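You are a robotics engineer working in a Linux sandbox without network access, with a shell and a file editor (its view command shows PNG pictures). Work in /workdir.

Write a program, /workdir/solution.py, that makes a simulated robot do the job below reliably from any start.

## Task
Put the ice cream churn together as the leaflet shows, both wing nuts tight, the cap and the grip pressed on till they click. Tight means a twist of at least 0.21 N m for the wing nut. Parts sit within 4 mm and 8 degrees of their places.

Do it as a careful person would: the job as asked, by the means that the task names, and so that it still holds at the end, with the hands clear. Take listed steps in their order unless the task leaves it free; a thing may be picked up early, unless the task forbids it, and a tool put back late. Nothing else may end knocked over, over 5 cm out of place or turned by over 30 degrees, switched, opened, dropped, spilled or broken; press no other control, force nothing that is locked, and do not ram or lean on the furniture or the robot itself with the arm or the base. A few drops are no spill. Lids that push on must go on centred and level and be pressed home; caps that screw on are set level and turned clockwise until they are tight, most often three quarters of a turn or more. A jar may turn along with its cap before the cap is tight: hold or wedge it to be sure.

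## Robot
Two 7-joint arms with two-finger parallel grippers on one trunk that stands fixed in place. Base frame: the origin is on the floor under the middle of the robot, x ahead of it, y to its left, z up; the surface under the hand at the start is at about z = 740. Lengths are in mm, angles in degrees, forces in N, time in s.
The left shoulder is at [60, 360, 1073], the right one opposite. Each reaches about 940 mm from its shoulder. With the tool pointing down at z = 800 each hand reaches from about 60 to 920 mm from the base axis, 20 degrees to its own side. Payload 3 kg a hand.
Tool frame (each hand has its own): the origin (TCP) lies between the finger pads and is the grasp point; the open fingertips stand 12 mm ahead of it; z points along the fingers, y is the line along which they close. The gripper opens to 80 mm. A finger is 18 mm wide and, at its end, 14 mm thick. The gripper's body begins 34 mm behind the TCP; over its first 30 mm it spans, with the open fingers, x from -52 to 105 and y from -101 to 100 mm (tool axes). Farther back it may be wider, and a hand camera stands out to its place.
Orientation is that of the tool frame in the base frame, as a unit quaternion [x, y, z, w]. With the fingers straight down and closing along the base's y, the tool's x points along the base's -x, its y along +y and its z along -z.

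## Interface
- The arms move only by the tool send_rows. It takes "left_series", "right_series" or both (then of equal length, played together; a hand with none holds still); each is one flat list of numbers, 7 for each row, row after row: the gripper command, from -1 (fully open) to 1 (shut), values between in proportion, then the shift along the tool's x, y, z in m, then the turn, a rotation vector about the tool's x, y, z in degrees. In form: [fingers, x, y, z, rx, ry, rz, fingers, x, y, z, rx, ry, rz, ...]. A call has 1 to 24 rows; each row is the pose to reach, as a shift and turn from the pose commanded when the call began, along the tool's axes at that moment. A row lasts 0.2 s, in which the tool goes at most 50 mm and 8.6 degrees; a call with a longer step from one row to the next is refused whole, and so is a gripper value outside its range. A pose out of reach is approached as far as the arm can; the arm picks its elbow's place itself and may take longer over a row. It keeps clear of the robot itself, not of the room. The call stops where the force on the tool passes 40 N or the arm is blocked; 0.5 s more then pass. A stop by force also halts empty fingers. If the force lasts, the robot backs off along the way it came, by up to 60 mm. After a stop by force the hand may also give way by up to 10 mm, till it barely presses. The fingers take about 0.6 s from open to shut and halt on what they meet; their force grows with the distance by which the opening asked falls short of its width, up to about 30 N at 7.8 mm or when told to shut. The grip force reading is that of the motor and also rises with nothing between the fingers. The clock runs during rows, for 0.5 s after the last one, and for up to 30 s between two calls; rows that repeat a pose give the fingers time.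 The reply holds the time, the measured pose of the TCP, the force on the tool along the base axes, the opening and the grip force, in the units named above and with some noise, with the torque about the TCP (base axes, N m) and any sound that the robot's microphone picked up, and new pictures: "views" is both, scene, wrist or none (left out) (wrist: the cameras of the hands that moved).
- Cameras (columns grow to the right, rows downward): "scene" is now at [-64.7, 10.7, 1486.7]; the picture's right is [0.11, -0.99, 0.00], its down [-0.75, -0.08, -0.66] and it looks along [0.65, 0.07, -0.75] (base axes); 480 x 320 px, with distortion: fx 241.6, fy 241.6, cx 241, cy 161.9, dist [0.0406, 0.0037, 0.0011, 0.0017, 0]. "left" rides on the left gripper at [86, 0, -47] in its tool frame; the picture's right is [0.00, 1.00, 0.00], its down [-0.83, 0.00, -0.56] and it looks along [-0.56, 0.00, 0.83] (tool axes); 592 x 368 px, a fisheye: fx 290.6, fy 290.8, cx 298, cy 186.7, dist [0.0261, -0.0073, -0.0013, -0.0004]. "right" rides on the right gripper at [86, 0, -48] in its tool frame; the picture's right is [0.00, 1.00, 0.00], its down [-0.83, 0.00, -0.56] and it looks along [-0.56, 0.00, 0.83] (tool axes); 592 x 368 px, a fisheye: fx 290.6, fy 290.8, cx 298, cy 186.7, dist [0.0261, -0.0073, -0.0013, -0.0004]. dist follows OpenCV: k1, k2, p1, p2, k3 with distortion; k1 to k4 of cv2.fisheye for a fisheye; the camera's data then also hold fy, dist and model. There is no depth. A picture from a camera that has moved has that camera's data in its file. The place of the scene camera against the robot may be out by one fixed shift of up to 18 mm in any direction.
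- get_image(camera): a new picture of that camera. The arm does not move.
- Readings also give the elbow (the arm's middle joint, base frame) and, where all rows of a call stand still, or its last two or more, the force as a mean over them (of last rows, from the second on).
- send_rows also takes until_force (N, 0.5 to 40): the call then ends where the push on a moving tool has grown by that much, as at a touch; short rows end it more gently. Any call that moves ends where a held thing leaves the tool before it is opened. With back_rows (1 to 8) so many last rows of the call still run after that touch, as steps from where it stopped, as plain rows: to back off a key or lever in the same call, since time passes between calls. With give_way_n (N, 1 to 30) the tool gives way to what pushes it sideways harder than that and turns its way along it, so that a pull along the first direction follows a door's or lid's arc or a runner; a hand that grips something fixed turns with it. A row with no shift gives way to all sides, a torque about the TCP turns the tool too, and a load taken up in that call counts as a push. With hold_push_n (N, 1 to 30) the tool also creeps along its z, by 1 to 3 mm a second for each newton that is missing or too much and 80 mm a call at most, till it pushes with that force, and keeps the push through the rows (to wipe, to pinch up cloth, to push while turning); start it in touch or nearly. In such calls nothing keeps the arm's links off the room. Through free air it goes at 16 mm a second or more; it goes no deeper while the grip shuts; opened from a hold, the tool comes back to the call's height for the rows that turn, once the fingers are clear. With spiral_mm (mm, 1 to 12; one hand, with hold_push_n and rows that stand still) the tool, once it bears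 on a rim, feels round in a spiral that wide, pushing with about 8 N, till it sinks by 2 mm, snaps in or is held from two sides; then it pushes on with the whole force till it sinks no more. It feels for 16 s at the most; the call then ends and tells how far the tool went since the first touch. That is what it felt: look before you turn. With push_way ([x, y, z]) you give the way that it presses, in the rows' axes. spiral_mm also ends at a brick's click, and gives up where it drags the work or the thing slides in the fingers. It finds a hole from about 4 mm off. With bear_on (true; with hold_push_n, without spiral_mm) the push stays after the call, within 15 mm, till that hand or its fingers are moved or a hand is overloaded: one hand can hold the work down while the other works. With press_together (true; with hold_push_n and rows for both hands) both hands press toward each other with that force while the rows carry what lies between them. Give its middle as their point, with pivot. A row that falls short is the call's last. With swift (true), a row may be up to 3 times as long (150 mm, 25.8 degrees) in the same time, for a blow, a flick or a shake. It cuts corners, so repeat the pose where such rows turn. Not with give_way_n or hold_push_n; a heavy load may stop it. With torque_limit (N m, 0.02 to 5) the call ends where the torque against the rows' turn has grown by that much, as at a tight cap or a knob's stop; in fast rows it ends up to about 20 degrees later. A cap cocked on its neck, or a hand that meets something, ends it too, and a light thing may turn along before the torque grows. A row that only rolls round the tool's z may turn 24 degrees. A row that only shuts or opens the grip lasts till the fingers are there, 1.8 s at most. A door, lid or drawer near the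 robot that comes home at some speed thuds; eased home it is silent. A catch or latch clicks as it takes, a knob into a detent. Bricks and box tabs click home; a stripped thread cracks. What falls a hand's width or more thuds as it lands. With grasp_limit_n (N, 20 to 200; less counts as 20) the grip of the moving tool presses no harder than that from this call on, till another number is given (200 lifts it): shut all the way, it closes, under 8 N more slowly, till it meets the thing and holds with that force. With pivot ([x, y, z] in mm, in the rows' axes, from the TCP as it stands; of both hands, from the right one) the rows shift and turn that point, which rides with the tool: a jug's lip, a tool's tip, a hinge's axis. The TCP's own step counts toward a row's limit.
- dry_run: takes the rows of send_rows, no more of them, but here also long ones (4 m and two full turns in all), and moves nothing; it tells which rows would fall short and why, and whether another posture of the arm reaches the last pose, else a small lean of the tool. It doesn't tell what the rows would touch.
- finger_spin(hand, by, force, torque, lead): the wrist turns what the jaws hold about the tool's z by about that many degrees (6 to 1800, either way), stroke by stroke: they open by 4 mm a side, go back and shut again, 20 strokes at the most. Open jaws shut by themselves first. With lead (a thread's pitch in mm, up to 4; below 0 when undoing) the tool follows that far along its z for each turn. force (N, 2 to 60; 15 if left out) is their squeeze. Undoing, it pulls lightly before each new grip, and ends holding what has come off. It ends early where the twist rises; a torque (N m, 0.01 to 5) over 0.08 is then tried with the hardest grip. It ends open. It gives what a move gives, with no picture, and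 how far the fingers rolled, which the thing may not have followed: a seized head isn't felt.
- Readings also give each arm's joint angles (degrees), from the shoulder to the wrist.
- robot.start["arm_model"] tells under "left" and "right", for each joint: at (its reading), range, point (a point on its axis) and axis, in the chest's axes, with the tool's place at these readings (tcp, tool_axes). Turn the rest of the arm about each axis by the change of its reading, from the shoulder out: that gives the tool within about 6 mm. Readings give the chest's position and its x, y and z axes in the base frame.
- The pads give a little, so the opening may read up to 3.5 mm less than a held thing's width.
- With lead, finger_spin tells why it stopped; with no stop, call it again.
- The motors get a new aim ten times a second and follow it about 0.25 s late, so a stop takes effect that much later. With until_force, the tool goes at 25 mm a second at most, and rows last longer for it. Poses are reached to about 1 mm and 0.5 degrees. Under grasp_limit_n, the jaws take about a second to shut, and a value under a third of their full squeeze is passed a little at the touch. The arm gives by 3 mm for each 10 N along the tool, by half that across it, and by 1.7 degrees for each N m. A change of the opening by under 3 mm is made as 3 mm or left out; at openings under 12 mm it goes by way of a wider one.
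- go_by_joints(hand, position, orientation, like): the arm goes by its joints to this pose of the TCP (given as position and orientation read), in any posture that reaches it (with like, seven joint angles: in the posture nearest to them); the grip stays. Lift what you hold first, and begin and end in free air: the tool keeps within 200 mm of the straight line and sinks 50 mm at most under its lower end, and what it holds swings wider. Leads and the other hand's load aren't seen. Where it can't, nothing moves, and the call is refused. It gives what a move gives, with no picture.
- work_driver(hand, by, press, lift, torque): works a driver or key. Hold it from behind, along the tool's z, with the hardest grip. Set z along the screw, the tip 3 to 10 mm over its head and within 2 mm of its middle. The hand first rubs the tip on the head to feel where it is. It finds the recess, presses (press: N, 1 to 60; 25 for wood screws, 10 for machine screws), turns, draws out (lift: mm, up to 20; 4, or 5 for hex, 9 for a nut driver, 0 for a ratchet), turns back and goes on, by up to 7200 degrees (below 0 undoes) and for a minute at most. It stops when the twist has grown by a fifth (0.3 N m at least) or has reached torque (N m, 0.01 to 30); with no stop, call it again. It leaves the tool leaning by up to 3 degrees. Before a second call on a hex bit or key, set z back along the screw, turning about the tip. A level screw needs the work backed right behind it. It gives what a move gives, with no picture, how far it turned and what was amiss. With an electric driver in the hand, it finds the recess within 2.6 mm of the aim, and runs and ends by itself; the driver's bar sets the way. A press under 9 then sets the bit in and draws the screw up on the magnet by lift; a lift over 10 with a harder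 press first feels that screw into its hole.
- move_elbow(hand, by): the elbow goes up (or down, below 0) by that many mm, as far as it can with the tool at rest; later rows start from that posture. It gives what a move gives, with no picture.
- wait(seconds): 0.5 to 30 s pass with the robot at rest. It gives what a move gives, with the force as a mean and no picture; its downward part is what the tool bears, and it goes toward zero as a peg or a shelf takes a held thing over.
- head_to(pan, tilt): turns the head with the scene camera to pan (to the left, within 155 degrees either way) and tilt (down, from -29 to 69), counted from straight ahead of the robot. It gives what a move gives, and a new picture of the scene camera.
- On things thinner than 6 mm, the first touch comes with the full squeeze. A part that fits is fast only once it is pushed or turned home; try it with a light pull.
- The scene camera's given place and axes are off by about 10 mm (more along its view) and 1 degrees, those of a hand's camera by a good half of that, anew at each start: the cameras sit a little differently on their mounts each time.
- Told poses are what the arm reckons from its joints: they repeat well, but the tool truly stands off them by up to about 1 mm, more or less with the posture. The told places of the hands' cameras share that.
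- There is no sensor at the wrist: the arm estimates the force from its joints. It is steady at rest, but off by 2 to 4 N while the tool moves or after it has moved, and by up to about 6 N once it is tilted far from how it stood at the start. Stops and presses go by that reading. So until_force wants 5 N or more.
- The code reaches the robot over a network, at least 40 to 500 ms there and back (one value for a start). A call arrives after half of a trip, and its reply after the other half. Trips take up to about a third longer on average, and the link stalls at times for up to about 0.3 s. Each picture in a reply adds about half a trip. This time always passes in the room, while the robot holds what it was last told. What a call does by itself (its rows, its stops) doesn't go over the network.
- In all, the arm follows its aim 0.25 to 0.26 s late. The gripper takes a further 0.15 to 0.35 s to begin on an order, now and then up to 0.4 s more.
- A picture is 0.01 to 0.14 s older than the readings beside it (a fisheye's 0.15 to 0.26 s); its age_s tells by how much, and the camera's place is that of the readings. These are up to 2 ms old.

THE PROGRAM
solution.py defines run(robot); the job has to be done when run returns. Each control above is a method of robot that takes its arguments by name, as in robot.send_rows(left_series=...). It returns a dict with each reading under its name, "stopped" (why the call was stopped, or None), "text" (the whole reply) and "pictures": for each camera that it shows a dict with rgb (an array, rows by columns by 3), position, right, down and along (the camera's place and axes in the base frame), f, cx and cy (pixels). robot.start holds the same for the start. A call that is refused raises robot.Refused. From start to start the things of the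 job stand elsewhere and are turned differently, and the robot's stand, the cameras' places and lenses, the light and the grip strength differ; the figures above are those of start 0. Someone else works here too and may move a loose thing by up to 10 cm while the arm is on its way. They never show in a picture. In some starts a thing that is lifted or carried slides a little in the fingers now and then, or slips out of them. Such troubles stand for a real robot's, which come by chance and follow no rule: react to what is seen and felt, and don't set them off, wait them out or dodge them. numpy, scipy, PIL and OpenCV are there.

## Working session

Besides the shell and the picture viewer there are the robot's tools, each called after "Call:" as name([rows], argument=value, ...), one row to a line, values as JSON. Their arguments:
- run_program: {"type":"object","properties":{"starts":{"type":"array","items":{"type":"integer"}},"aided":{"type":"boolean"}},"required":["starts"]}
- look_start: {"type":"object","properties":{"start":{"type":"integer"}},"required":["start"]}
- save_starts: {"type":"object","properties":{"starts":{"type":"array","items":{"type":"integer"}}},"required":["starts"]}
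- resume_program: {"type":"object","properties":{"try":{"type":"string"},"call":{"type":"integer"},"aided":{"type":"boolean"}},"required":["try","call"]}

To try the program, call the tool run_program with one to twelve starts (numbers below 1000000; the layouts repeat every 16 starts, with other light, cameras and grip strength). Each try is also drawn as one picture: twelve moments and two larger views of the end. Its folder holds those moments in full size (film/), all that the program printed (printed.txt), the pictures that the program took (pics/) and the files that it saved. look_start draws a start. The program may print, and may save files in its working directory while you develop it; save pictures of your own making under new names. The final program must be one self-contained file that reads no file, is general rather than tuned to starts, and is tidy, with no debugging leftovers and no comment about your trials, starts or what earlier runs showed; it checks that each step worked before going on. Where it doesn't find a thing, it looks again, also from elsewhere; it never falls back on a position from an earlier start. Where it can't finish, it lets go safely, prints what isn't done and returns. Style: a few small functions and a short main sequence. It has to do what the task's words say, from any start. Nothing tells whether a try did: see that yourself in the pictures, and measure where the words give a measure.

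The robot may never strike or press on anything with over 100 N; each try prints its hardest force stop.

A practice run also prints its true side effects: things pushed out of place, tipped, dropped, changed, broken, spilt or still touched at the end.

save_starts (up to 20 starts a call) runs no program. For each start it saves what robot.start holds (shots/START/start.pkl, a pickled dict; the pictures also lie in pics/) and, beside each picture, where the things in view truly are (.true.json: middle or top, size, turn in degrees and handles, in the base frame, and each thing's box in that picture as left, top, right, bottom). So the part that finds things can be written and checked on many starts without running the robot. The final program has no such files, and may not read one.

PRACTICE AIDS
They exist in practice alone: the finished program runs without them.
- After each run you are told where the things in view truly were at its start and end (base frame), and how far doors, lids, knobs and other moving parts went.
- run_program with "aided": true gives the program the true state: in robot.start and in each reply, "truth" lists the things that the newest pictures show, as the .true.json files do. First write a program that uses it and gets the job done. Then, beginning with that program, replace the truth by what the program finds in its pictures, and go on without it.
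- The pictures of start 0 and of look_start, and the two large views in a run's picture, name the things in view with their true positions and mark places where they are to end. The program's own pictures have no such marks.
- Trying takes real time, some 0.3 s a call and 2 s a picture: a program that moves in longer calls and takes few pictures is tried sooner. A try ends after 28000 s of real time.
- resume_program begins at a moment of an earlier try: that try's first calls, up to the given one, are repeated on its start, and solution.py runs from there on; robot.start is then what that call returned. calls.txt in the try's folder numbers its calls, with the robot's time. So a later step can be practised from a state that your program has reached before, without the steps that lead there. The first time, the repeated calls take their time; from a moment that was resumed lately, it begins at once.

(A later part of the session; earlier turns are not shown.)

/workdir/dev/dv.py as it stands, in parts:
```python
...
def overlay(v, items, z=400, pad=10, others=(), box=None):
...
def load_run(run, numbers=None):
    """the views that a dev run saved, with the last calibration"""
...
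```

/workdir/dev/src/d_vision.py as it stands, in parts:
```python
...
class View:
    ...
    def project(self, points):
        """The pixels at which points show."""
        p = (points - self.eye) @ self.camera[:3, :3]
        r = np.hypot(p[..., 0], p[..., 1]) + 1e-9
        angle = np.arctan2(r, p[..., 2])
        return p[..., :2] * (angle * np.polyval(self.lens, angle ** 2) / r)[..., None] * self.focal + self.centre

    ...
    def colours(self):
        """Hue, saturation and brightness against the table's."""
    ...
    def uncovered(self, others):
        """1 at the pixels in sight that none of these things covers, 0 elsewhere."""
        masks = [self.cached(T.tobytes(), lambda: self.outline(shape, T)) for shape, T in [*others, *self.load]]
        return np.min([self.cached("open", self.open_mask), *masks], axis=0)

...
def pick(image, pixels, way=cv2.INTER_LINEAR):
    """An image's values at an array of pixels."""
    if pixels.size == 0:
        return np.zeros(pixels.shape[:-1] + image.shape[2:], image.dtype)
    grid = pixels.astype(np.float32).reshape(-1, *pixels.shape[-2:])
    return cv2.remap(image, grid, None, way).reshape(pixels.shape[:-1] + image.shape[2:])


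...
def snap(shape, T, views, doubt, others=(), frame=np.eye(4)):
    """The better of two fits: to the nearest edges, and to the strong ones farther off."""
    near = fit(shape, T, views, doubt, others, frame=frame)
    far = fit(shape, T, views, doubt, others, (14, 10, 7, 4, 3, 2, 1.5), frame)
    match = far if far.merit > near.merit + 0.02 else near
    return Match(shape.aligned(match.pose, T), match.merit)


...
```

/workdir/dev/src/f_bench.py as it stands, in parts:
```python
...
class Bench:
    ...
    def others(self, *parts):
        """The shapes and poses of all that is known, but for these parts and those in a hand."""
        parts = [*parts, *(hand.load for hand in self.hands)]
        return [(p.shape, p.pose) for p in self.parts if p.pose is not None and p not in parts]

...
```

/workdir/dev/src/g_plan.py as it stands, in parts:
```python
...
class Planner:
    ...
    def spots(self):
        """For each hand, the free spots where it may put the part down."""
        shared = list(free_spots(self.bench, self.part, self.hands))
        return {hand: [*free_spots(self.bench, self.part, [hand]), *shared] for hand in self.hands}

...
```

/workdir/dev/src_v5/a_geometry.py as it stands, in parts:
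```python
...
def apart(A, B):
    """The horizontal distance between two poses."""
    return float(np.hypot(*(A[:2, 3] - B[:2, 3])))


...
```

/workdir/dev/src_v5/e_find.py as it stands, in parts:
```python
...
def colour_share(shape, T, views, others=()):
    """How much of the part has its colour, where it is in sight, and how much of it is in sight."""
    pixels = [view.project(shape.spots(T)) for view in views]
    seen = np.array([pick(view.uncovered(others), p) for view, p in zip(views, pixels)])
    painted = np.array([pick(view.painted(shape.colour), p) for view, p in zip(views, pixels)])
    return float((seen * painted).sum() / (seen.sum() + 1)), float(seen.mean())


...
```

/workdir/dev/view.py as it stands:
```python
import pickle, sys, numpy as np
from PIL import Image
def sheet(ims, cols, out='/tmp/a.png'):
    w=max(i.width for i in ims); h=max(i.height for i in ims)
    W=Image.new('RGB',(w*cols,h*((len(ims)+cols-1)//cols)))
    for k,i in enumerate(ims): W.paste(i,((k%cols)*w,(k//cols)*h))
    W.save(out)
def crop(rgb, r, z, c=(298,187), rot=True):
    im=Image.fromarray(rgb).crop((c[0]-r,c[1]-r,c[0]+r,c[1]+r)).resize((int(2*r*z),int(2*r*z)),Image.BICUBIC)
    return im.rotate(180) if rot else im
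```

```bash
cd /workdir/dev && sed -n 80,140p dv.py; cat e25.py; cat z_log.py z_tr.py; cat src/h_look.py
```

```text
    fs = sorted(glob.glob(f'/workdir/runs/{run}/v*.pkl')); H = hands(); V = {}
    last = pickle.load(open(fs[-1], 'rb'))['state']; b = Bench(FakeRobot(0))
    for h, m, t in zip(H.values(), last['mount'], last['tint']): h.mount, h.table_tint = m, t
    for f in fs:
        k = int(f[-7:-4])
        if numbers is not None and k not in numbers: continue
        d = pickle.load(open(f, 'rb')); d['pic']['rgb'] = cv2.imdecode(d['pic']['rgb'], 1); v = mkview(d, H)
        v.d = d; v.poses = [p for p, _ in d['state']['parts']]
        if d['load'] is not None: v.load = [(b.parts[d['load']].shape, v.poses[d['load']])]
        V[k] = v
    return V, H, b
def surveyed(layout):
    f = [f for f in sorted(glob.glob('/workdir/runs/*/cp_survey.pkl')) if int(f.split('start')[1].split('/')[0].split('_')[0]) % 16 == layout][-1]
    c = pickle.load(open(f, 'rb')); b = Bench(FakeRobot(0))
    for p, (T, fit_) in zip(b.parts, c['parts']): p.pose = T
    b.top, b.walls = c['top'], c['walls']
    return b

class _X:
    def on_level(self, pixels, z):
        """Where the rays through the pixels meet a level plane."""
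        m = (np.asarray(pixels, float) - self.centre) / self.focal
        angle = bent = np.hypot(m[..., 0], m[..., 1]) + 1e-9
        for _ in range(5):
            angle = bent / np.polyval(self.lens, angle ** 2)
        rays = np.concatenate([m * (np.sin(angle) / bent)[..., None], np.cos(angle)[..., None]], -1)
        rays = rays @ self.camera[:3, :3].T
        return self.eye + rays * ((z - self.eye[2]) / np.minimum(rays[..., 2], -0.05))[..., None]

View.on_level=_X.on_level
def run(robot):
    b = Bench(robot); survey(b); steps = {s.part: s for s in leaflet(b)}
    rng = np.random.default_rng(int(b.tub.pose[0, 3] * 100)); parts = [b.dasher, b.lid, b.bush, b.crank, b.cap]
    for i in rng.permutation(5)[:4]:
        part = parts[i]
        if _time.time() - _T0 > 2300: break
        try:
            for _ in range(4):
                if make_room(b, part): continue
                P = Planner(b, part); options = ([-70, 70], [-60, 60]) if part is b.dasher else ([-115, 115], [-105, 105], [-95, 95], [-85, 85], [-75, 75])
                tr = next((t for turns in options for t in itertools.islice(P.aside(on_table(part), turns), 1)), None)
                if tr is None: tr = next(P.aside(on_table(part))); again = True
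                else: again = False
                if take(b, part, tr):
                    set_down(b, tr.hand, tr.goal)
                    if not again: break
            part.lose(); find(b, [part]); log('TUMBLED', part, part.pose, part.pose[2, :3])
            tr = fetch(b, steps[part]._replace(host=b.tub, x=0, z=150 if part is not b.dasher else 20))
            log('RECOVERED', part, part.pose); put_aside(b, tr.hand)
        except Failed as e:
            log('NOT RECOVERED', part, e); free_hands(b)
    withdraw(b)


# ---- DEV ONLY
import pickle, time as _time, sys as _sys, functools, traceback
np.set_printoptions(precision=1, suppress=True, linewidth=200)
_LOG = open('log.txt', 'w'); _NV = [0]; _T0 = _time.time(); _B = []; _CALLS = [0]; _LAST = [None]; _HP = []
def _fmt(x):
    if isinstance(x, (float, np.floating)): return '%.2f' % x
    if isinstance(x, np.ndarray) and x.shape == (4, 4): return '<%.1f %.1f %.1f y%.1f l%.1f>' % (*x[:3, 3], bearing(x[:3, 0]), lean(x))
    if isinstance(x, Part): return x.name
    if isinstance(x, Hand): return x.side
    if isinstance(x, Transfer): return 'Tr(%s yp%s w%.0f goal%s)' % (x.hand.side, np.round(yaw_pitch(x.goal @ x.tool)), x.hold.width, _fmt(x.goal)) + ' c%.0f' % x.cost
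    if isinstance(x, tuple): return '(' + ' '.join(map(_fmt, x)) + ')'
    return str(x)
def log(*a):
    t = max([h.reply['time_s'] for h in _B[0].hands]) if _B else 0
    print('%.0f #%d v%d' % (t, _CALLS[0], _NV[0] - 1), *map(_fmt, a), file=_LOG, flush=True)
class _Proxy:
    def __init__(s, robot): s._r = robot; s.start = robot.start; s.Refused = robot.Refused
    def __getattr__(s, n):
        f = getattr(s._r, n)
        def g(**k):
            if _CALLS[0] > 2200 or _time.time() - _T0 > 5000: raise RuntimeError('watchdog')
            r = f(**k); _CALLS[0] += 1; _LAST[0] = r
            extra = [l for l in r['text'].split('\n') if l and not l.startswith(('left_', 'right_', 'time_s', 'chest', 'head ', 'pictures', 'views', 'left joints allow', 'right joints allow', 'stopped in', 'hardest press', 'stops so far'))]
            hp = [l for l in r['text'].split('\n') if l.startswith(('hardest press', 'stops so far'))]
            if hp and hp != _HP: _HP[:] = hp; log('   PRESS', _sys._getframe(3).f_code.co_name, '|'.join(hp)[:200])
            if r.get('stopped') or extra:
                side = 'left' if 'left_series' in k or k.get('hand') == 'left' else 'right'
                log('   >', n, (r.get('stopped') or '').split(';')[0][8:110], '|'.join(extra)[:300], 'F', np.array(r.get(side + '_contact_force', 0)), 'z', r.get(side + '_position', [0] * 3)[2])
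            return r
        return g
def _state(b): return dict(clicks=[h.clicks for h in b.hands], fell=[p.fell for p in b.parts], parts=[(p.pose, p.fitted) for p in b.parts], mount=[h.mount for h in b.hands], tint=[h.table_tint for h in b.hands])
_look = Hand.look
def _look2(self):
    v = _look(self); pic = dict(self.reply['pictures'][self.side]); pic['rgb'] = cv2.imencode('.png', pic['rgb'])[1]
    d = dict(pic=pic, pose=self.pose, width=self.width, side=self.side, t=self.reply['time_s'], by=_sys._getframe(1).f_code.co_name,
             load=_B[0].parts.index(self.load) if self.load else None, state=_state(_B[0]), truth=self.reply.get('truth'))
    v.number = _NV[0]; _NV[0] += 1
    pickle.dump(d, open('v%03d.pkl' % v.number, 'wb'))
    return v
Hand.look = _look2
_binit = Bench.__init__
def _binit2(self, robot): _binit(self, _Proxy(robot)); _B[:] = [self]
Bench.__init__ = _binit2
def checkpoint(b, name):
    pickle.dump(dict(_state(b), top=b.top, walls=b.walls, fingers=[h.jaws for h in b.hands], calls=_CALLS[0], at=[h.pose for h in b.hands],
                     loads=[(b.parts.index(h.load), h.grasp) if h.load else None for h in b.hands]), open(f'cp_{name}.pkl', 'wb'))
    log('CHECKPOINT', name, 'real %.0f' % (_time.time() - _T0))
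def restore(robot, path):
    b = Bench(robot); c = pickle.load(open('/workdir/runs/' + path + '.pkl', 'rb'))
    for p, (T, f) in zip(b.parts, c['parts']): p.pose, p.fitted = T, f
    for h, m, t, f, l in zip(b.hands, c['mount'], c['tint'], c['fingers'], c['loads']):
        h.mount, h.table_tint, h.jaws = m, t, f
        if l: h.hold(b.parts[l[0]], l[1])
    assert all(np.linalg.norm(h.pose - T) < 1.5 for h, T in zip(b.hands, c['at'])), 'replay diverged'
    for h, n in zip(b.hands, c.get('clicks', [int(b.cap.fitted), 0])): h.clicks = n
    b.top, b.walls, _CALLS[0] = c['top'], c['walls'], c['calls']
    return b
def trace(name, show=lambda a, k, r: ()):
    f = globals()[name]
    @functools.wraps(f)
    def g(*a, **k):
        try: r = f(*a, **k)
        except Failed as e: log(name, 'FAILED', e); raise
        log(name, *[x for x in a if isinstance(x, (Part, Hand))], '->', r, *show(a, k, r)); return r
    globals()[name] = g
def _g(h): return np.r_[h.grasp[:3, 3], turn_of(h.grasp @ turn([0, 180, 0]))].round(2).tolist() if h.load else None
for _n, _s in dict(roomier_place=None, find_again=lambda a, k, r: (a[1].pose,), approach=lambda a, k, r: (a[1].pose,), take=lambda a, k, r: ('w', a[2].hand.width),
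                   measure_load=lambda a, k, r: (_g(a[0]),), set_down=None, find=None).items():
    if _n in globals(): trace(_n, *([_s] if _s else []))
def _off(a, k, r): return ('off %.2f %.2f %.1f' % tuple((a[0].load.pose - a[1])[:3, 3]), a[0].force) if a[0].load else ()
trace('sight', lambda a, k, r: ('tub', a[0].tub.pose)); trace('steer', _off); trace('slide_on', lambda a, k, r: _off(a[1:], k, r)); trace('lower_dasher'); trace('lower_lid', lambda a, k, r: _off(a[1:], k, r))
trace('inspect', lambda a, k, r: (a[2].pose, 'tub', a[0].tub.pose, *([a[0].dasher.pose] if a[0].dasher.fitted else []), *([a[0].crank.pose] if a[0].crank.fitted else []))); trace('seated'); trace('shake_lid')
trace('regrip', lambda a, k, r: (a[2].pose, 'w', a[1].width, 'tub', a[0].tub.pose)); trace('run_down', lambda a, k, r: (a[0].width,)); trace('tighten', lambda a, k, r: ('idle', np.mean(a[2]), np.std(a[2]), 'Mz', _TW[:], a[0].width))
trace('place'); trace('true_crank', lambda a, k, r: (askew(a[0]),)); trace('drag_churn', lambda a, k, r: (a[0].tub.pose,)); trace('put_aside'); trace('look_for', lambda a, k, r: (a[1].part.pose,)); trace('press_cap'); trace('press_grip'); trace('screw_down', lambda a, k, r: (a[1].pose,)); trace('touch', lambda a, k, r: (r.pose,))
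_TW = []; _spin = spin
def spin(h, c, a, step=22.5, **k):
    r = _spin(h, c, a, step, **k)
    if a == 4: _TW.append(int(round(100 * h.torque[2])))
    else: _TW.clear()
    return r
_send = Hand.send
def _send2(h, *a, **k):
    r = _send(h, *a, **k)
    if any(_sys._getframe(i).f_code.co_name.startswith('press_') for i in (3, 4)) and not any(_sys._getframe(i).f_code.co_name in ('touch', 'true_crank') for i in (3, 4)): log('  press z %.1f' % h.pose[2, 3], h.force, np.hypot(*h.torque[:2]))
    return r
Hand.send = _send2
_install = install; _survey = survey
def install(b, step): _install(b, step); checkpoint(b, step.part.name.split()[-1] + str(b.parts.index(step.part)))
def survey(b): _survey(b); checkpoint(b, 'survey')
_nm = Planner.next_move
def _nm2(self, *a):
    try: r = _nm(self, *a)
    except Failed as e: log('plan FAILED', e); raise
    log('plan', self.part, self.part.pose, r); return r
Planner.next_move = _nm2
_mc = measure_churn
def measure_churn(b, *a):
    T = b.tub.pose; _mc(b, *a)
    if not alike(T, b.tub.pose, 6, 6): log('churn MOVED', T, b.tub.pose)
_shut = Hand.shut
def _shut2(h): _shut(h); log('shut', h.width)
Hand.shut = _shut2
_mr = make_room
def make_room(b, p):
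    t = _time.time(); r = _mr(b, p)
    if r or _time.time() - t > 10: log('make_room', p, '->', r, 'real %.0f' % (_time.time() - t))
    return r
def _guard(name):
    f = globals()[name]
    def g(*a):
        try: return f(*a)
        except Failed: raise
        except Exception: log('EXCEPTION', traceback.format_exc()); raise
    globals()[name] = g
_guard('install'); _guard('survey')
# ---------------------------------------------------------------- looking

LOOKOUTS = [(570, 100, 0), (570, 350, 0)]
MORE_LOOKOUTS = [(740, 150, -60), (450, 200, -40), (720, 450, -50), (700, 0, 50), (430, 450, 0)]
FOUND = 0.5


def look_from(bench, hand, x, y, z, yaw, pitch):
    """A picture from a pose, or from as near to it as the arm can come."""
    points, inwards = bench.obstacles(), -heading(bearing([x, y, 0] - hand.chain.shoulder))
    poses = (pose(*back * inwards) @ tool_at(x, y, z, yaw, pitch) for back in range(0, 400, 20))
    T = next((T for T in poses if posture(hand, T, points) > 18), None)
    if T is not None:
        travel(bench, hand, T)
    return hand.look()


def look_down(bench, hand, lookouts):
    """Pictures of the table from high up, on the hand's own side."""
    sign, hand.jaws = hand.chain.sign, WIDE
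    return [look_from(bench, hand, x, sign * y, 1100, sign * yaw, -20) for x, y, yaw in lookouts]


def find_tub(bench, hand):
    """Finds the tub, and on it the true place of this hand's camera. Returns the pictures."""
    views = []
    for lookouts in (LOOKOUTS, MORE_LOOKOUTS):
        views += look_down(bench, hand, lookouts)
        for x, y, _ in patches(TUB, pose(z=TABLE), views, GRID[..., 0] > 330, count=1):
            ahead, close = bearing([x, y, 0] - hand.chain.shoulder), []
            for yaw, z, pitch in ((0, 985, 0), (-70, 1000, -5), (70, 1000, -5), (0, 1010, 15), (0, 1000, -20)):
                at = [x, y, z] - 3 * pitch * heading(ahead + yaw)
                close.append(look_from(bench, hand, *at, ahead + yaw, pitch))
            T = match_colour(TUB, [pose(x, y, TABLE)], close, 48, 12)[0]
            for _ in range(2):
                T, agreed = calibrate(T, close)
                if agreed > 0.52:
                    bench.tub.pose = T
                    return views + close
                hand.mount = np.zeros(6)
    raise Failed("the tub was not found")


def recognise(bench, parts, views):
    """Looks for parts anywhere on the table in these pictures. Returns those that are not in them."""
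    for part in parts:
        part.pose = None
    for part in parts:
        T, merit = locate(part.shape, part.ways(), views, bench.top, bench.others(part))
        part.pose = T if merit > FOUND else None
    return [part for part in parts if part.pose is None]


def find(bench, parts, views=()):
    """Finds parts in the pictures at hand, else in new ones from more and more places."""
    missing, views = recognise(bench, parts, views), list(views)
    for lookouts in (LOOKOUTS, MORE_LOOKOUTS):
        if missing:
            views += [view for hand in bench.hands for view in look_down(bench, hand, lookouts)]
            missing = recognise(bench, missing, views)
    if missing:
        raise Failed(f"the {missing[0].name} was not found")


def find_label(bench, views):
    """Turns the tub's frame so that its label is on the -y side, as in the leaflet."""
    sides = sorted([bench.tub.pose, bench.tub.pose @ pose(yaw=180)], key=lambda T: -T[0, 1])
    for hand in sorted(bench.hands, key=lambda hand: hand.chain.shoulder @ sides[0][:3, 1]):
        if np.ptp([label_shown(T, views) for T in sides]) < 0.004:
            x, y, _ = apply(sides[0], [0, -120, 0])
            views = [*views, look_from(bench, hand, x, y, 980, bearing(sides[0][:3, 1]), 0)]
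    bench.tub.pose = max(sides, key=lambda T: label_shown(T, views))


def survey(bench):
    """Finds the tub, the table and the parts. One that doesn't show now is looked for again when its turn comes."""
    views = [view for hand in bench.hands for view in find_tub(bench, hand)]
    bench.map_table(views)
    with contextlib.suppress(Failed):
        find(bench, bench.parts[1:], views)
    find_label(bench, views)
```

```bash
cd /workdir/runs && for s in 0 2 3 4 6; do echo "== $s"; grep -n -E "TUMBLED|RECOVERED|find_again (dasher|bush)|^.* find |plan (dasher|bush)|FAILED" 056_start$s/log.txt | grep -E "dasher|bush|find " | cut -c1-150 | head -24; done
```

```text
== 0
1:69 #31 v13 find -> None
16:179 #70 v25 find -> None
40:289 #108 v36 find_again bush -> True <466.3 408.9 739.9 y-1.9 l0.0>
47:338 #132 v44 find -> None
48:338 #132 v44 TUMBLED bush <604.0 458.9 748.6 y177.9 l63.0> [-0.   0.9  0.5]
49:338 #132 v44 plan bush <604.0 458.9 748.6 y177.9 l63.0> (Tr(left yp[-0.  8.] w32 goal<672.0 -124.0 740.0 y89.9 l0.0>) c115 False)
50:355 #136 v45 find -> None
51:355 #136 v45 find_again bush -> False <849.0 281.0 748.9 y-39.8 l63.0>
54:355 #136 v45 plan bush <849.0 281.0 748.9 y-39.8 l63.0> (None False)
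55:355 #136 v45 NOT RECOVERED bush the bush could not be taken
56:368 #138 v46 find_again dasher -> True <803.3 447.0 741.2 y10.4 l0.0>
63:414 #160 v54 find -> None
64:414 #160 v54 TUMBLED dasher <492.0 534.3 765.9 y57.3 l90.0> [0.7 0.7 0. ]
65:414 #160 v54 plan dasher <492.0 534.3 765.9 y57.3 l90.0> (Tr(left yp[-60.  52.] w12 goal<744.0 404.0 740.0 y75.0 l0.0>) c203 False)
66:450 #172 v59 find -> None
67:450 #172 v59 find_again dasher -> False <491.1 533.3 765.9 y57.9 l90.0>
70:450 #172 v59 plan dasher <491.1 533.3 765.9 y57.9 l90.0> (Tr(left yp[-60.  75.] w12 goal<744.0 404.0 740.0 y75.0 l0.0>) c209 False)
71:485 #185 v64 find -> None
72:485 #185 v64 find_again dasher -> False <491.7 533.7 766.3 y57.5 l90.0>
75:485 #185 v64 plan dasher <491.7 533.7 766.3 y57.5 l90.0> (Tr(left yp[-60.  90.] w12 goal<744.0 404.0 740.0 y98.0 l0.0>) c263 False)
76:523 #198 v69 find -> None
77:523 #198 v69 find_again dasher -> False <491.1 532.8 766.3 y57.8 l90.0>
80:523 #198 v69 plan dasher <491.1 532.8 766.3 y57.8 l90.0> (Tr(left yp[-60.  58.] w12 goal<743.3 405.2 741.2 y52.0 l2.1>) c264 False)
81:564 #211 v74 find -> None
== 2
1:62 #28 v13 find -> None
3:86 #32 v14 find_again dasher -> True <760.0 243.8 739.9 y31.3 l0.0>
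10:134 #55 v22 find -> None
11:134 #55 v22 TUMBLED dasher <438.6 481.9 766.3 y90.2 l90.0> [ 0.7  0.7 -0. ]
12:134 #55 v22 plan dasher <438.6 481.9 766.3 y90.2 l90.0> (Tr(left yp[-60.  60.] w12 goal<648.0 476.0 740.0 y75.0 l0.0>) c206 False)
13:170 #68 v27 find -> None
14:170 #68 v27 find_again dasher -> False <438.1 473.7 765.5 y91.7 l90.0>
17:170 #68 v27 plan dasher <438.1 473.7 765.5 y91.7 l90.0> (Tr(left yp[-60.  80.] w12 goal<552.0 476.0 740.0 y75.0 l0.0>) c221 False)
18:183 #71 v28 find_again dasher -> False <508.7 475.1 739.9 y-179.7 l0.0>
21:183 #71 v28 plan dasher <508.7 475.1 739.9 y-179.7 l0.0> (Tr(left yp[-87.   0.] w8 goal<520.3 20.2 760.0 y93.3 l0.0>) c32 True)
22:209 #82 v33 find -> None
23:209 #82 v33 find_again dasher -> False <438.3 473.7 766.1 y91.2 l90.0>
26:209 #82 v33 plan dasher <438.3 473.7 766.1 y91.2 l90.0> (Tr(left yp[-30. -52.] w12 goal<648.0 476.0 740.0 y-75.0 l0.0>) c236 False)
29:331 #128 v48 find FAILED the dasher was not found
30:331 #128 v48 find_again FAILED the dasher was not found
31:331 #128 v48 approach FAILED the dasher was not found
32:331 #128 v48 take FAILED the dasher was not found
33:331 #128 v48 NOT RECOVERED dasher the dasher was not found
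42:398 #156 v57 find -> None
60:510 #182 v64 find_again bush -> True <730.4 350.0 740.2 y0.4 l0.0>
67:559 #207 v72 find -> None
68:559 #207 v72 TUMBLED bush <738.7 295.5 755.4 y178.8 l90.0> [ 0.  1. -0.]
69:559 #207 v72 plan bush <738.7 295.5 755.4 y178.8 l90.0> (Tr(left yp[ 90. -50.] w32 goal<744.0 311.5 741.7 y0.0 l10.0>) c163 False)
70:596 #222 v77 find -> None
== 3
1:75 #31 v13 find -> None
9:146 #58 v21 find -> None
21:194 #78 v27 find_again bush -> True <807.3 385.0 740.1 y-0.9 l0.0>
29:252 #103 v35 find -> None
30:252 #103 v35 TUMBLED bush <574.2 -13.2 749.3 y-1.8 l63.0> [-0.   0.9  0.5]
31:252 #103 v35 plan bush <574.2 -13.2 749.3 y-1.8 l63.0> (Tr(left yp[-150.   25.] w32 goal<576.0 -28.0 740.0 y-60.1 l0.0>) c114 False)
32:268 #107 v36 find_again bush -> True <574.8 -13.8 749.3 y-1.3 l63.0>
39:295 #121 v40 plan bush <576.0 -28.0 740.0 y-60.1 l0.0> (Tr(left yp[-25.   0.] w32 goal<713.7 212.6 890.0 y-25.0 l0.0>) c22 True)
40:301 #123 v41 find_again bush -> True <574.7 -28.3 740.0 y-60.1 l0.0>
45:313 #130 v44 RECOVERED bush <575.1 -28.0 754.5 y-60.0 l0.1>
49:339 #139 v46 find_again dasher -> True <796.0 523.2 739.4 y49.4 l0.0>
57:398 #163 v54 find -> None
58:398 #163 v54 TUMBLED dasher <854.8 347.4 765.9 y-150.3 l90.0> [0.7 0.7 0. ]
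59:398 #163 v54 plan dasher <854.8 347.4 765.9 y-150.3 l90.0> (Tr(left yp[-60.  25.] w12 goal<792.0 452.0 740.0 y75.0 l0.0>) c217 False)
60:420 #167 v55 find_again dasher -> False <826.0 383.7 739.7 y-149.8 l0.0>
63:420 #167 v55 plan dasher <826.0 383.7 739.7 y-149.8 l0.0> (Tr(left yp[ 5. -0.] w8 goal<713.7 212.6 760.0 y-85.0 l0.0>) c10 True)
69:548 #212 v70 find FAILED the dasher was not found
70:548 #212 v70 find_again FAILED the dasher was not found
71:548 #212 v70 approach FAILED the dasher was not found
72:548 #212 v70 take FAILED the dasher was not found
73:548 #212 v70 NOT RECOVERED dasher the dasher was not found
82:626 #241 v79 find -> None
== 4
3:182 #73 v27 find -> None
12:248 #101 v36 find -> None
35:354 #137 v47 find_again dasher -> True <804.1 345.1 741.2 y83.2 l0.0>
42:399 #159 v55 find -> None
43:399 #159 v55 TUMBLED dasher <389.9 296.4 766.0 y87.8 l90.0> [ 0.7  0.7 -0. ]
44:399 #159 v55 plan dasher <389.9 296.4 766.0 y87.8 l90.0> (Tr(left yp[-60.  70.] w12 goal<600.0 308.0 740.0 y75.0 l0.0>) c203 False)
45:435 #171 v60 find -> None
46:435 #171 v60 find_again dasher -> False <390.9 285.7 766.9 y88.9 l90.0>
49:435 #171 v60 plan dasher <390.9 285.7 766.9 y88.9 l90.0> (Tr(left yp[-60.  35.] w12 goal<816.0 428.0 740.0 y75.0 l0.0>) c204 False)
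50:472 #184 v65 find -> None
51:472 #184 v65 find_again dasher -> False <901.7 -215.8 766.5 y178.2 l90.0>
54:472 #184 v65 plan dasher <901.7 -215.8 766.5 y178.2 l90.0> (None False)
55:472 #184 v65 NOT RECOVERED dasher the dasher could not be taken
63:545 #213 v74 find -> None
90:651 #257 v86 find_again bush -> True <708.5 206.5 740.3 y1.0 l0.0>
98:705 #282 v94 find -> None
99:705 #282 v94 TUMBLED bush <774.8 343.8 755.9 y-179.9 l90.0> [ 0.  1. -0.]
100:705 #282 v94 plan bush <774.8 343.8 755.9 y-179.9 l90.0> (Tr(left yp[ 90. -50.] w32 goal<768.0 359.5 741.7 y0.0 l10.0>) c162 False)
101:719 #285 v95 find -> None
102:719 #285 v95 find_again bush -> False <390.3 268.5 740.1 y-1.0 l0.0>
105:719 #285 v95 plan bush <390.3 268.5 740.1 y-1.0 l0.0> (Tr(right yp[65. -0.] w32 goal<560.4 19.3 890.0 y-25.2 l0.0>) c5 True)
106:736 #289 v96 find_again bush -> False <476.6 327.1 756.2 y51.1 l90.0>
109:736 #289 v96 plan bush <476.6 327.1 756.2 y51.1 l90.0> (Tr(left yp[-90.  25.] w32 goal<768.0 359.5 741.7 y-51.7 l10.0>) c178 False)
110:751 #293 v97 find_again bush -> False <466.0 307.4 748.9 y-82.5 l63.0>
== 6
1:75 #31 v13 find -> None
3:126 #45 v18 find -> None
4:126 #45 v18 find_again dasher -> False <839.5 270.2 739.6 y4.1 l0.0>
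7:143 #48 v19 find_again dasher -> True <839.1 270.7 739.6 y3.7 l0.0>
15:199 #72 v27 find -> None
16:199 #72 v27 TUMBLED dasher <791.6 201.1 766.1 y177.7 l90.0> [0.7 0.7 0. ]
17:199 #72 v27 plan dasher <791.6 201.1 766.1 y177.7 l90.0> (Tr(left yp[-90. -52.] w12 goal<792.0 308.0 740.0 y-135.0 l0.0>) c212 False)
18:215 #75 v28 find -> None
19:215 #75 v28 find_again dasher -> False <768.2 78.3 766.5 y-177.4 l90.0>
22:215 #75 v28 plan dasher <768.2 78.3 766.5 y-177.4 l90.0> (Tr(left yp[ 90. -80.] w12 goal<792.0 314.6 744.3 y44.6 l10.0>) c228 False)
25:339 #117 v43 find FAILED the dasher was not found
26:339 #117 v43 find_again FAILED the dasher was not found
27:339 #117 v43 approach FAILED the dasher was not found
28:339 #117 v43 take FAILED the dasher was not found
29:339 #117 v43 NOT RECOVERED dasher the dasher was not found
36:419 #146 v51 find -> None
90:743 #252 v82 find -> None
122:871 #299 v93 find_again bush -> True <530.0 138.9 740.9 y1.8 l0.0>
129:930 #324 v101 find -> None
130:930 #324 v101 TUMBLED bush <673.7 410.4 748.9 y-179.8 l63.0> [0.  0.9 0.5]
131:930 #324 v101 plan bush <673.7 410.4 748.9 y-179.8 l63.0> (Tr(left yp[ -0. -33.] w32 goal<675.5 428.0 741.7 y-89.8 l10.0>) c123 False)
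132:952 #328 v102 find -> None
133:952 #328 v102 find_again bush -> False <776.1 255.1 748.9 y97.6 l63.0>
136:952 #328 v102 plan bush <776.1 255.1 748.9 y97.6 l63.0> (Tr(left yp[ -0. -43.] w32 goal<579.5 476.0 741.7 y-89.9 l10.0>) c193 False)
```

```bash
cd /workdir/dev && cat > t_hov.py <<'E'
from dv import *
cases = [('056_start0', 45, 'bush'), ('056_start0', 55, 'dasher'), ('056_start0', 60, 'dasher'), ('056_start0', 65, 'dasher'), ('056_start2', 23, 'dasher'), ('056_start2', 28, 'dasher'), ('056_start2', 73, 'bush'), ('056_start3', 36, 'bush'), ('056_start3', 55, 'dasher'), ('056_start4', 56, 'dasher'), ('056_start4', 61, 'dasher'), ('056_start4', 95, 'bush'), ('056_start6', 28, 'dasher'), ('056_start6', 102, 'bush')]
tiles = []
for run, k, name in cases:
    V, H, b = load_run(run, [k]); v = V[k]
    for p, T in zip(b.parts, v.poses): p.pose = T
    part = getattr(b, name); others = b.others(part)
    T, agreed = snap(part.shape, part.pose, [v], [4, 4, 0.3, 0, 0, 5], others)
    share, shown = colour_share(part.shape, T, [v], others)
    px = v.project(part.shape.spots(T)); c = pick(v.colours(), px, cv2.INTER_NEAREST)[pick(v.uncovered(others), px) > 0]
    print(run, k, name, 'agreed %.2f share %.2f shown %.2f' % (agreed, share, shown), 'moved %.1f' % apart(T, part.pose), np.percentile(c, [20, 50, 80], axis=0).T.round(2).tolist() if len(c) else None)
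    tiles.append(overlay(v, [(part.shape, T)], 330, 40, others))
W = 5; im = Image.new('RGB', (330 * W, 330 * ((len(tiles) + W - 1) // W)))
for i, t in enumerate(tiles): im.paste(t, (330 * (i % W), 330 * (i // W)))
im.save('/tmp/a.png')
E
python3 t_hov.py
```

```text
056_start0 45 bush agreed 0.75 share 0.17 shown 1.00 moved 1.8 [[18.56, 21.14, 25.57], [0.09, 0.09, 0.1], [-0.14, -0.1, -0.04]]
056_start0 55 dasher agreed 0.20 share 0.63 shown 0.61 moved 1.5 [[-18.06, 43.42, 49.59], [0.02, 0.14, 0.16], [-0.09, 0.31, 0.57]]
056_start0 60 dasher agreed 0.23 share 0.69 shown 0.45 moved 1.0 [[35.42, 44.16, 49.44], [0.03, 0.14, 0.16], [-0.08, 0.29, 0.54]]
056_start0 65 dasher agreed 0.17 share 0.44 shown 0.44 moved 1.1 [[8.77, 38.21, 45.05], [0.03, 0.1, 0.15], [-0.25, -0.08, 0.3]]
056_start2 23 dasher agreed 0.25 share 0.70 shown 0.61 moved 0.5 [[33.68, 45.04, 50.21], [0.03, 0.15, 0.16], [-0.1, 0.43, 0.7]]
056_start2 28 dasher agreed 0.33 share 0.79 shown 0.57 moved 2.2 [[28.82, 47.56, 49.64], [0.1, 0.16, 0.17], [0.07, 0.51, 0.67]]
056_start2 73 bush agreed 0.79 share 0.13 shown 1.00 moved 0.6 [[-50.67, -38.06, -0.48], [0.04, 0.05, 0.06], [-0.42, -0.38, -0.32]]
056_start3 36 bush agreed 0.68 share 0.96 shown 1.00 moved 0.9 [[40.35, 47.26, 48.87], [0.13, 0.14, 0.15], [0.21, 0.24, 0.25]]
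056_start3 55 dasher agreed 0.24 share 0.48 shown 0.94 moved 3.2 [[-111.51, 17.19, 44.04], [0.03, 0.07, 0.15], [-0.03, 0.25, 0.48]]
056_start4 56 dasher agreed 0.24 share 0.75 shown 0.60 moved 4.7 [[44.86, 52.61, 67.97], [0.05, 0.14, 0.16], [-0.15, 0.48, 0.7]]
056_start4 61 dasher agreed 0.30 share 0.52 shown 1.00 moved 3.0 [[10.06, 49.37, 67.52], [0.01, 0.09, 0.16], [-0.1, 0.03, 0.29]]
056_start4 95 bush agreed 0.72 share 0.12 shown 1.00 moved 2.2 [[-14.65, -1.7, 22.4], [0.03, 0.03, 0.06], [-0.35, -0.33, -0.26]]
056_start6 28 dasher agreed 0.24 share 0.85 shown 1.00 moved 1.7 [[44.7, 55.24, 69.53], [0.08, 0.12, 0.15], [-0.04, 0.21, 0.26]]
056_start6 102 bush agreed 0.53 share 0.02 shown 1.00 moved 1.8 [[17.53, 19.84, 22.89], [0.11, 0.11, 0.12], [-0.09, -0.08, -0.07]]
```

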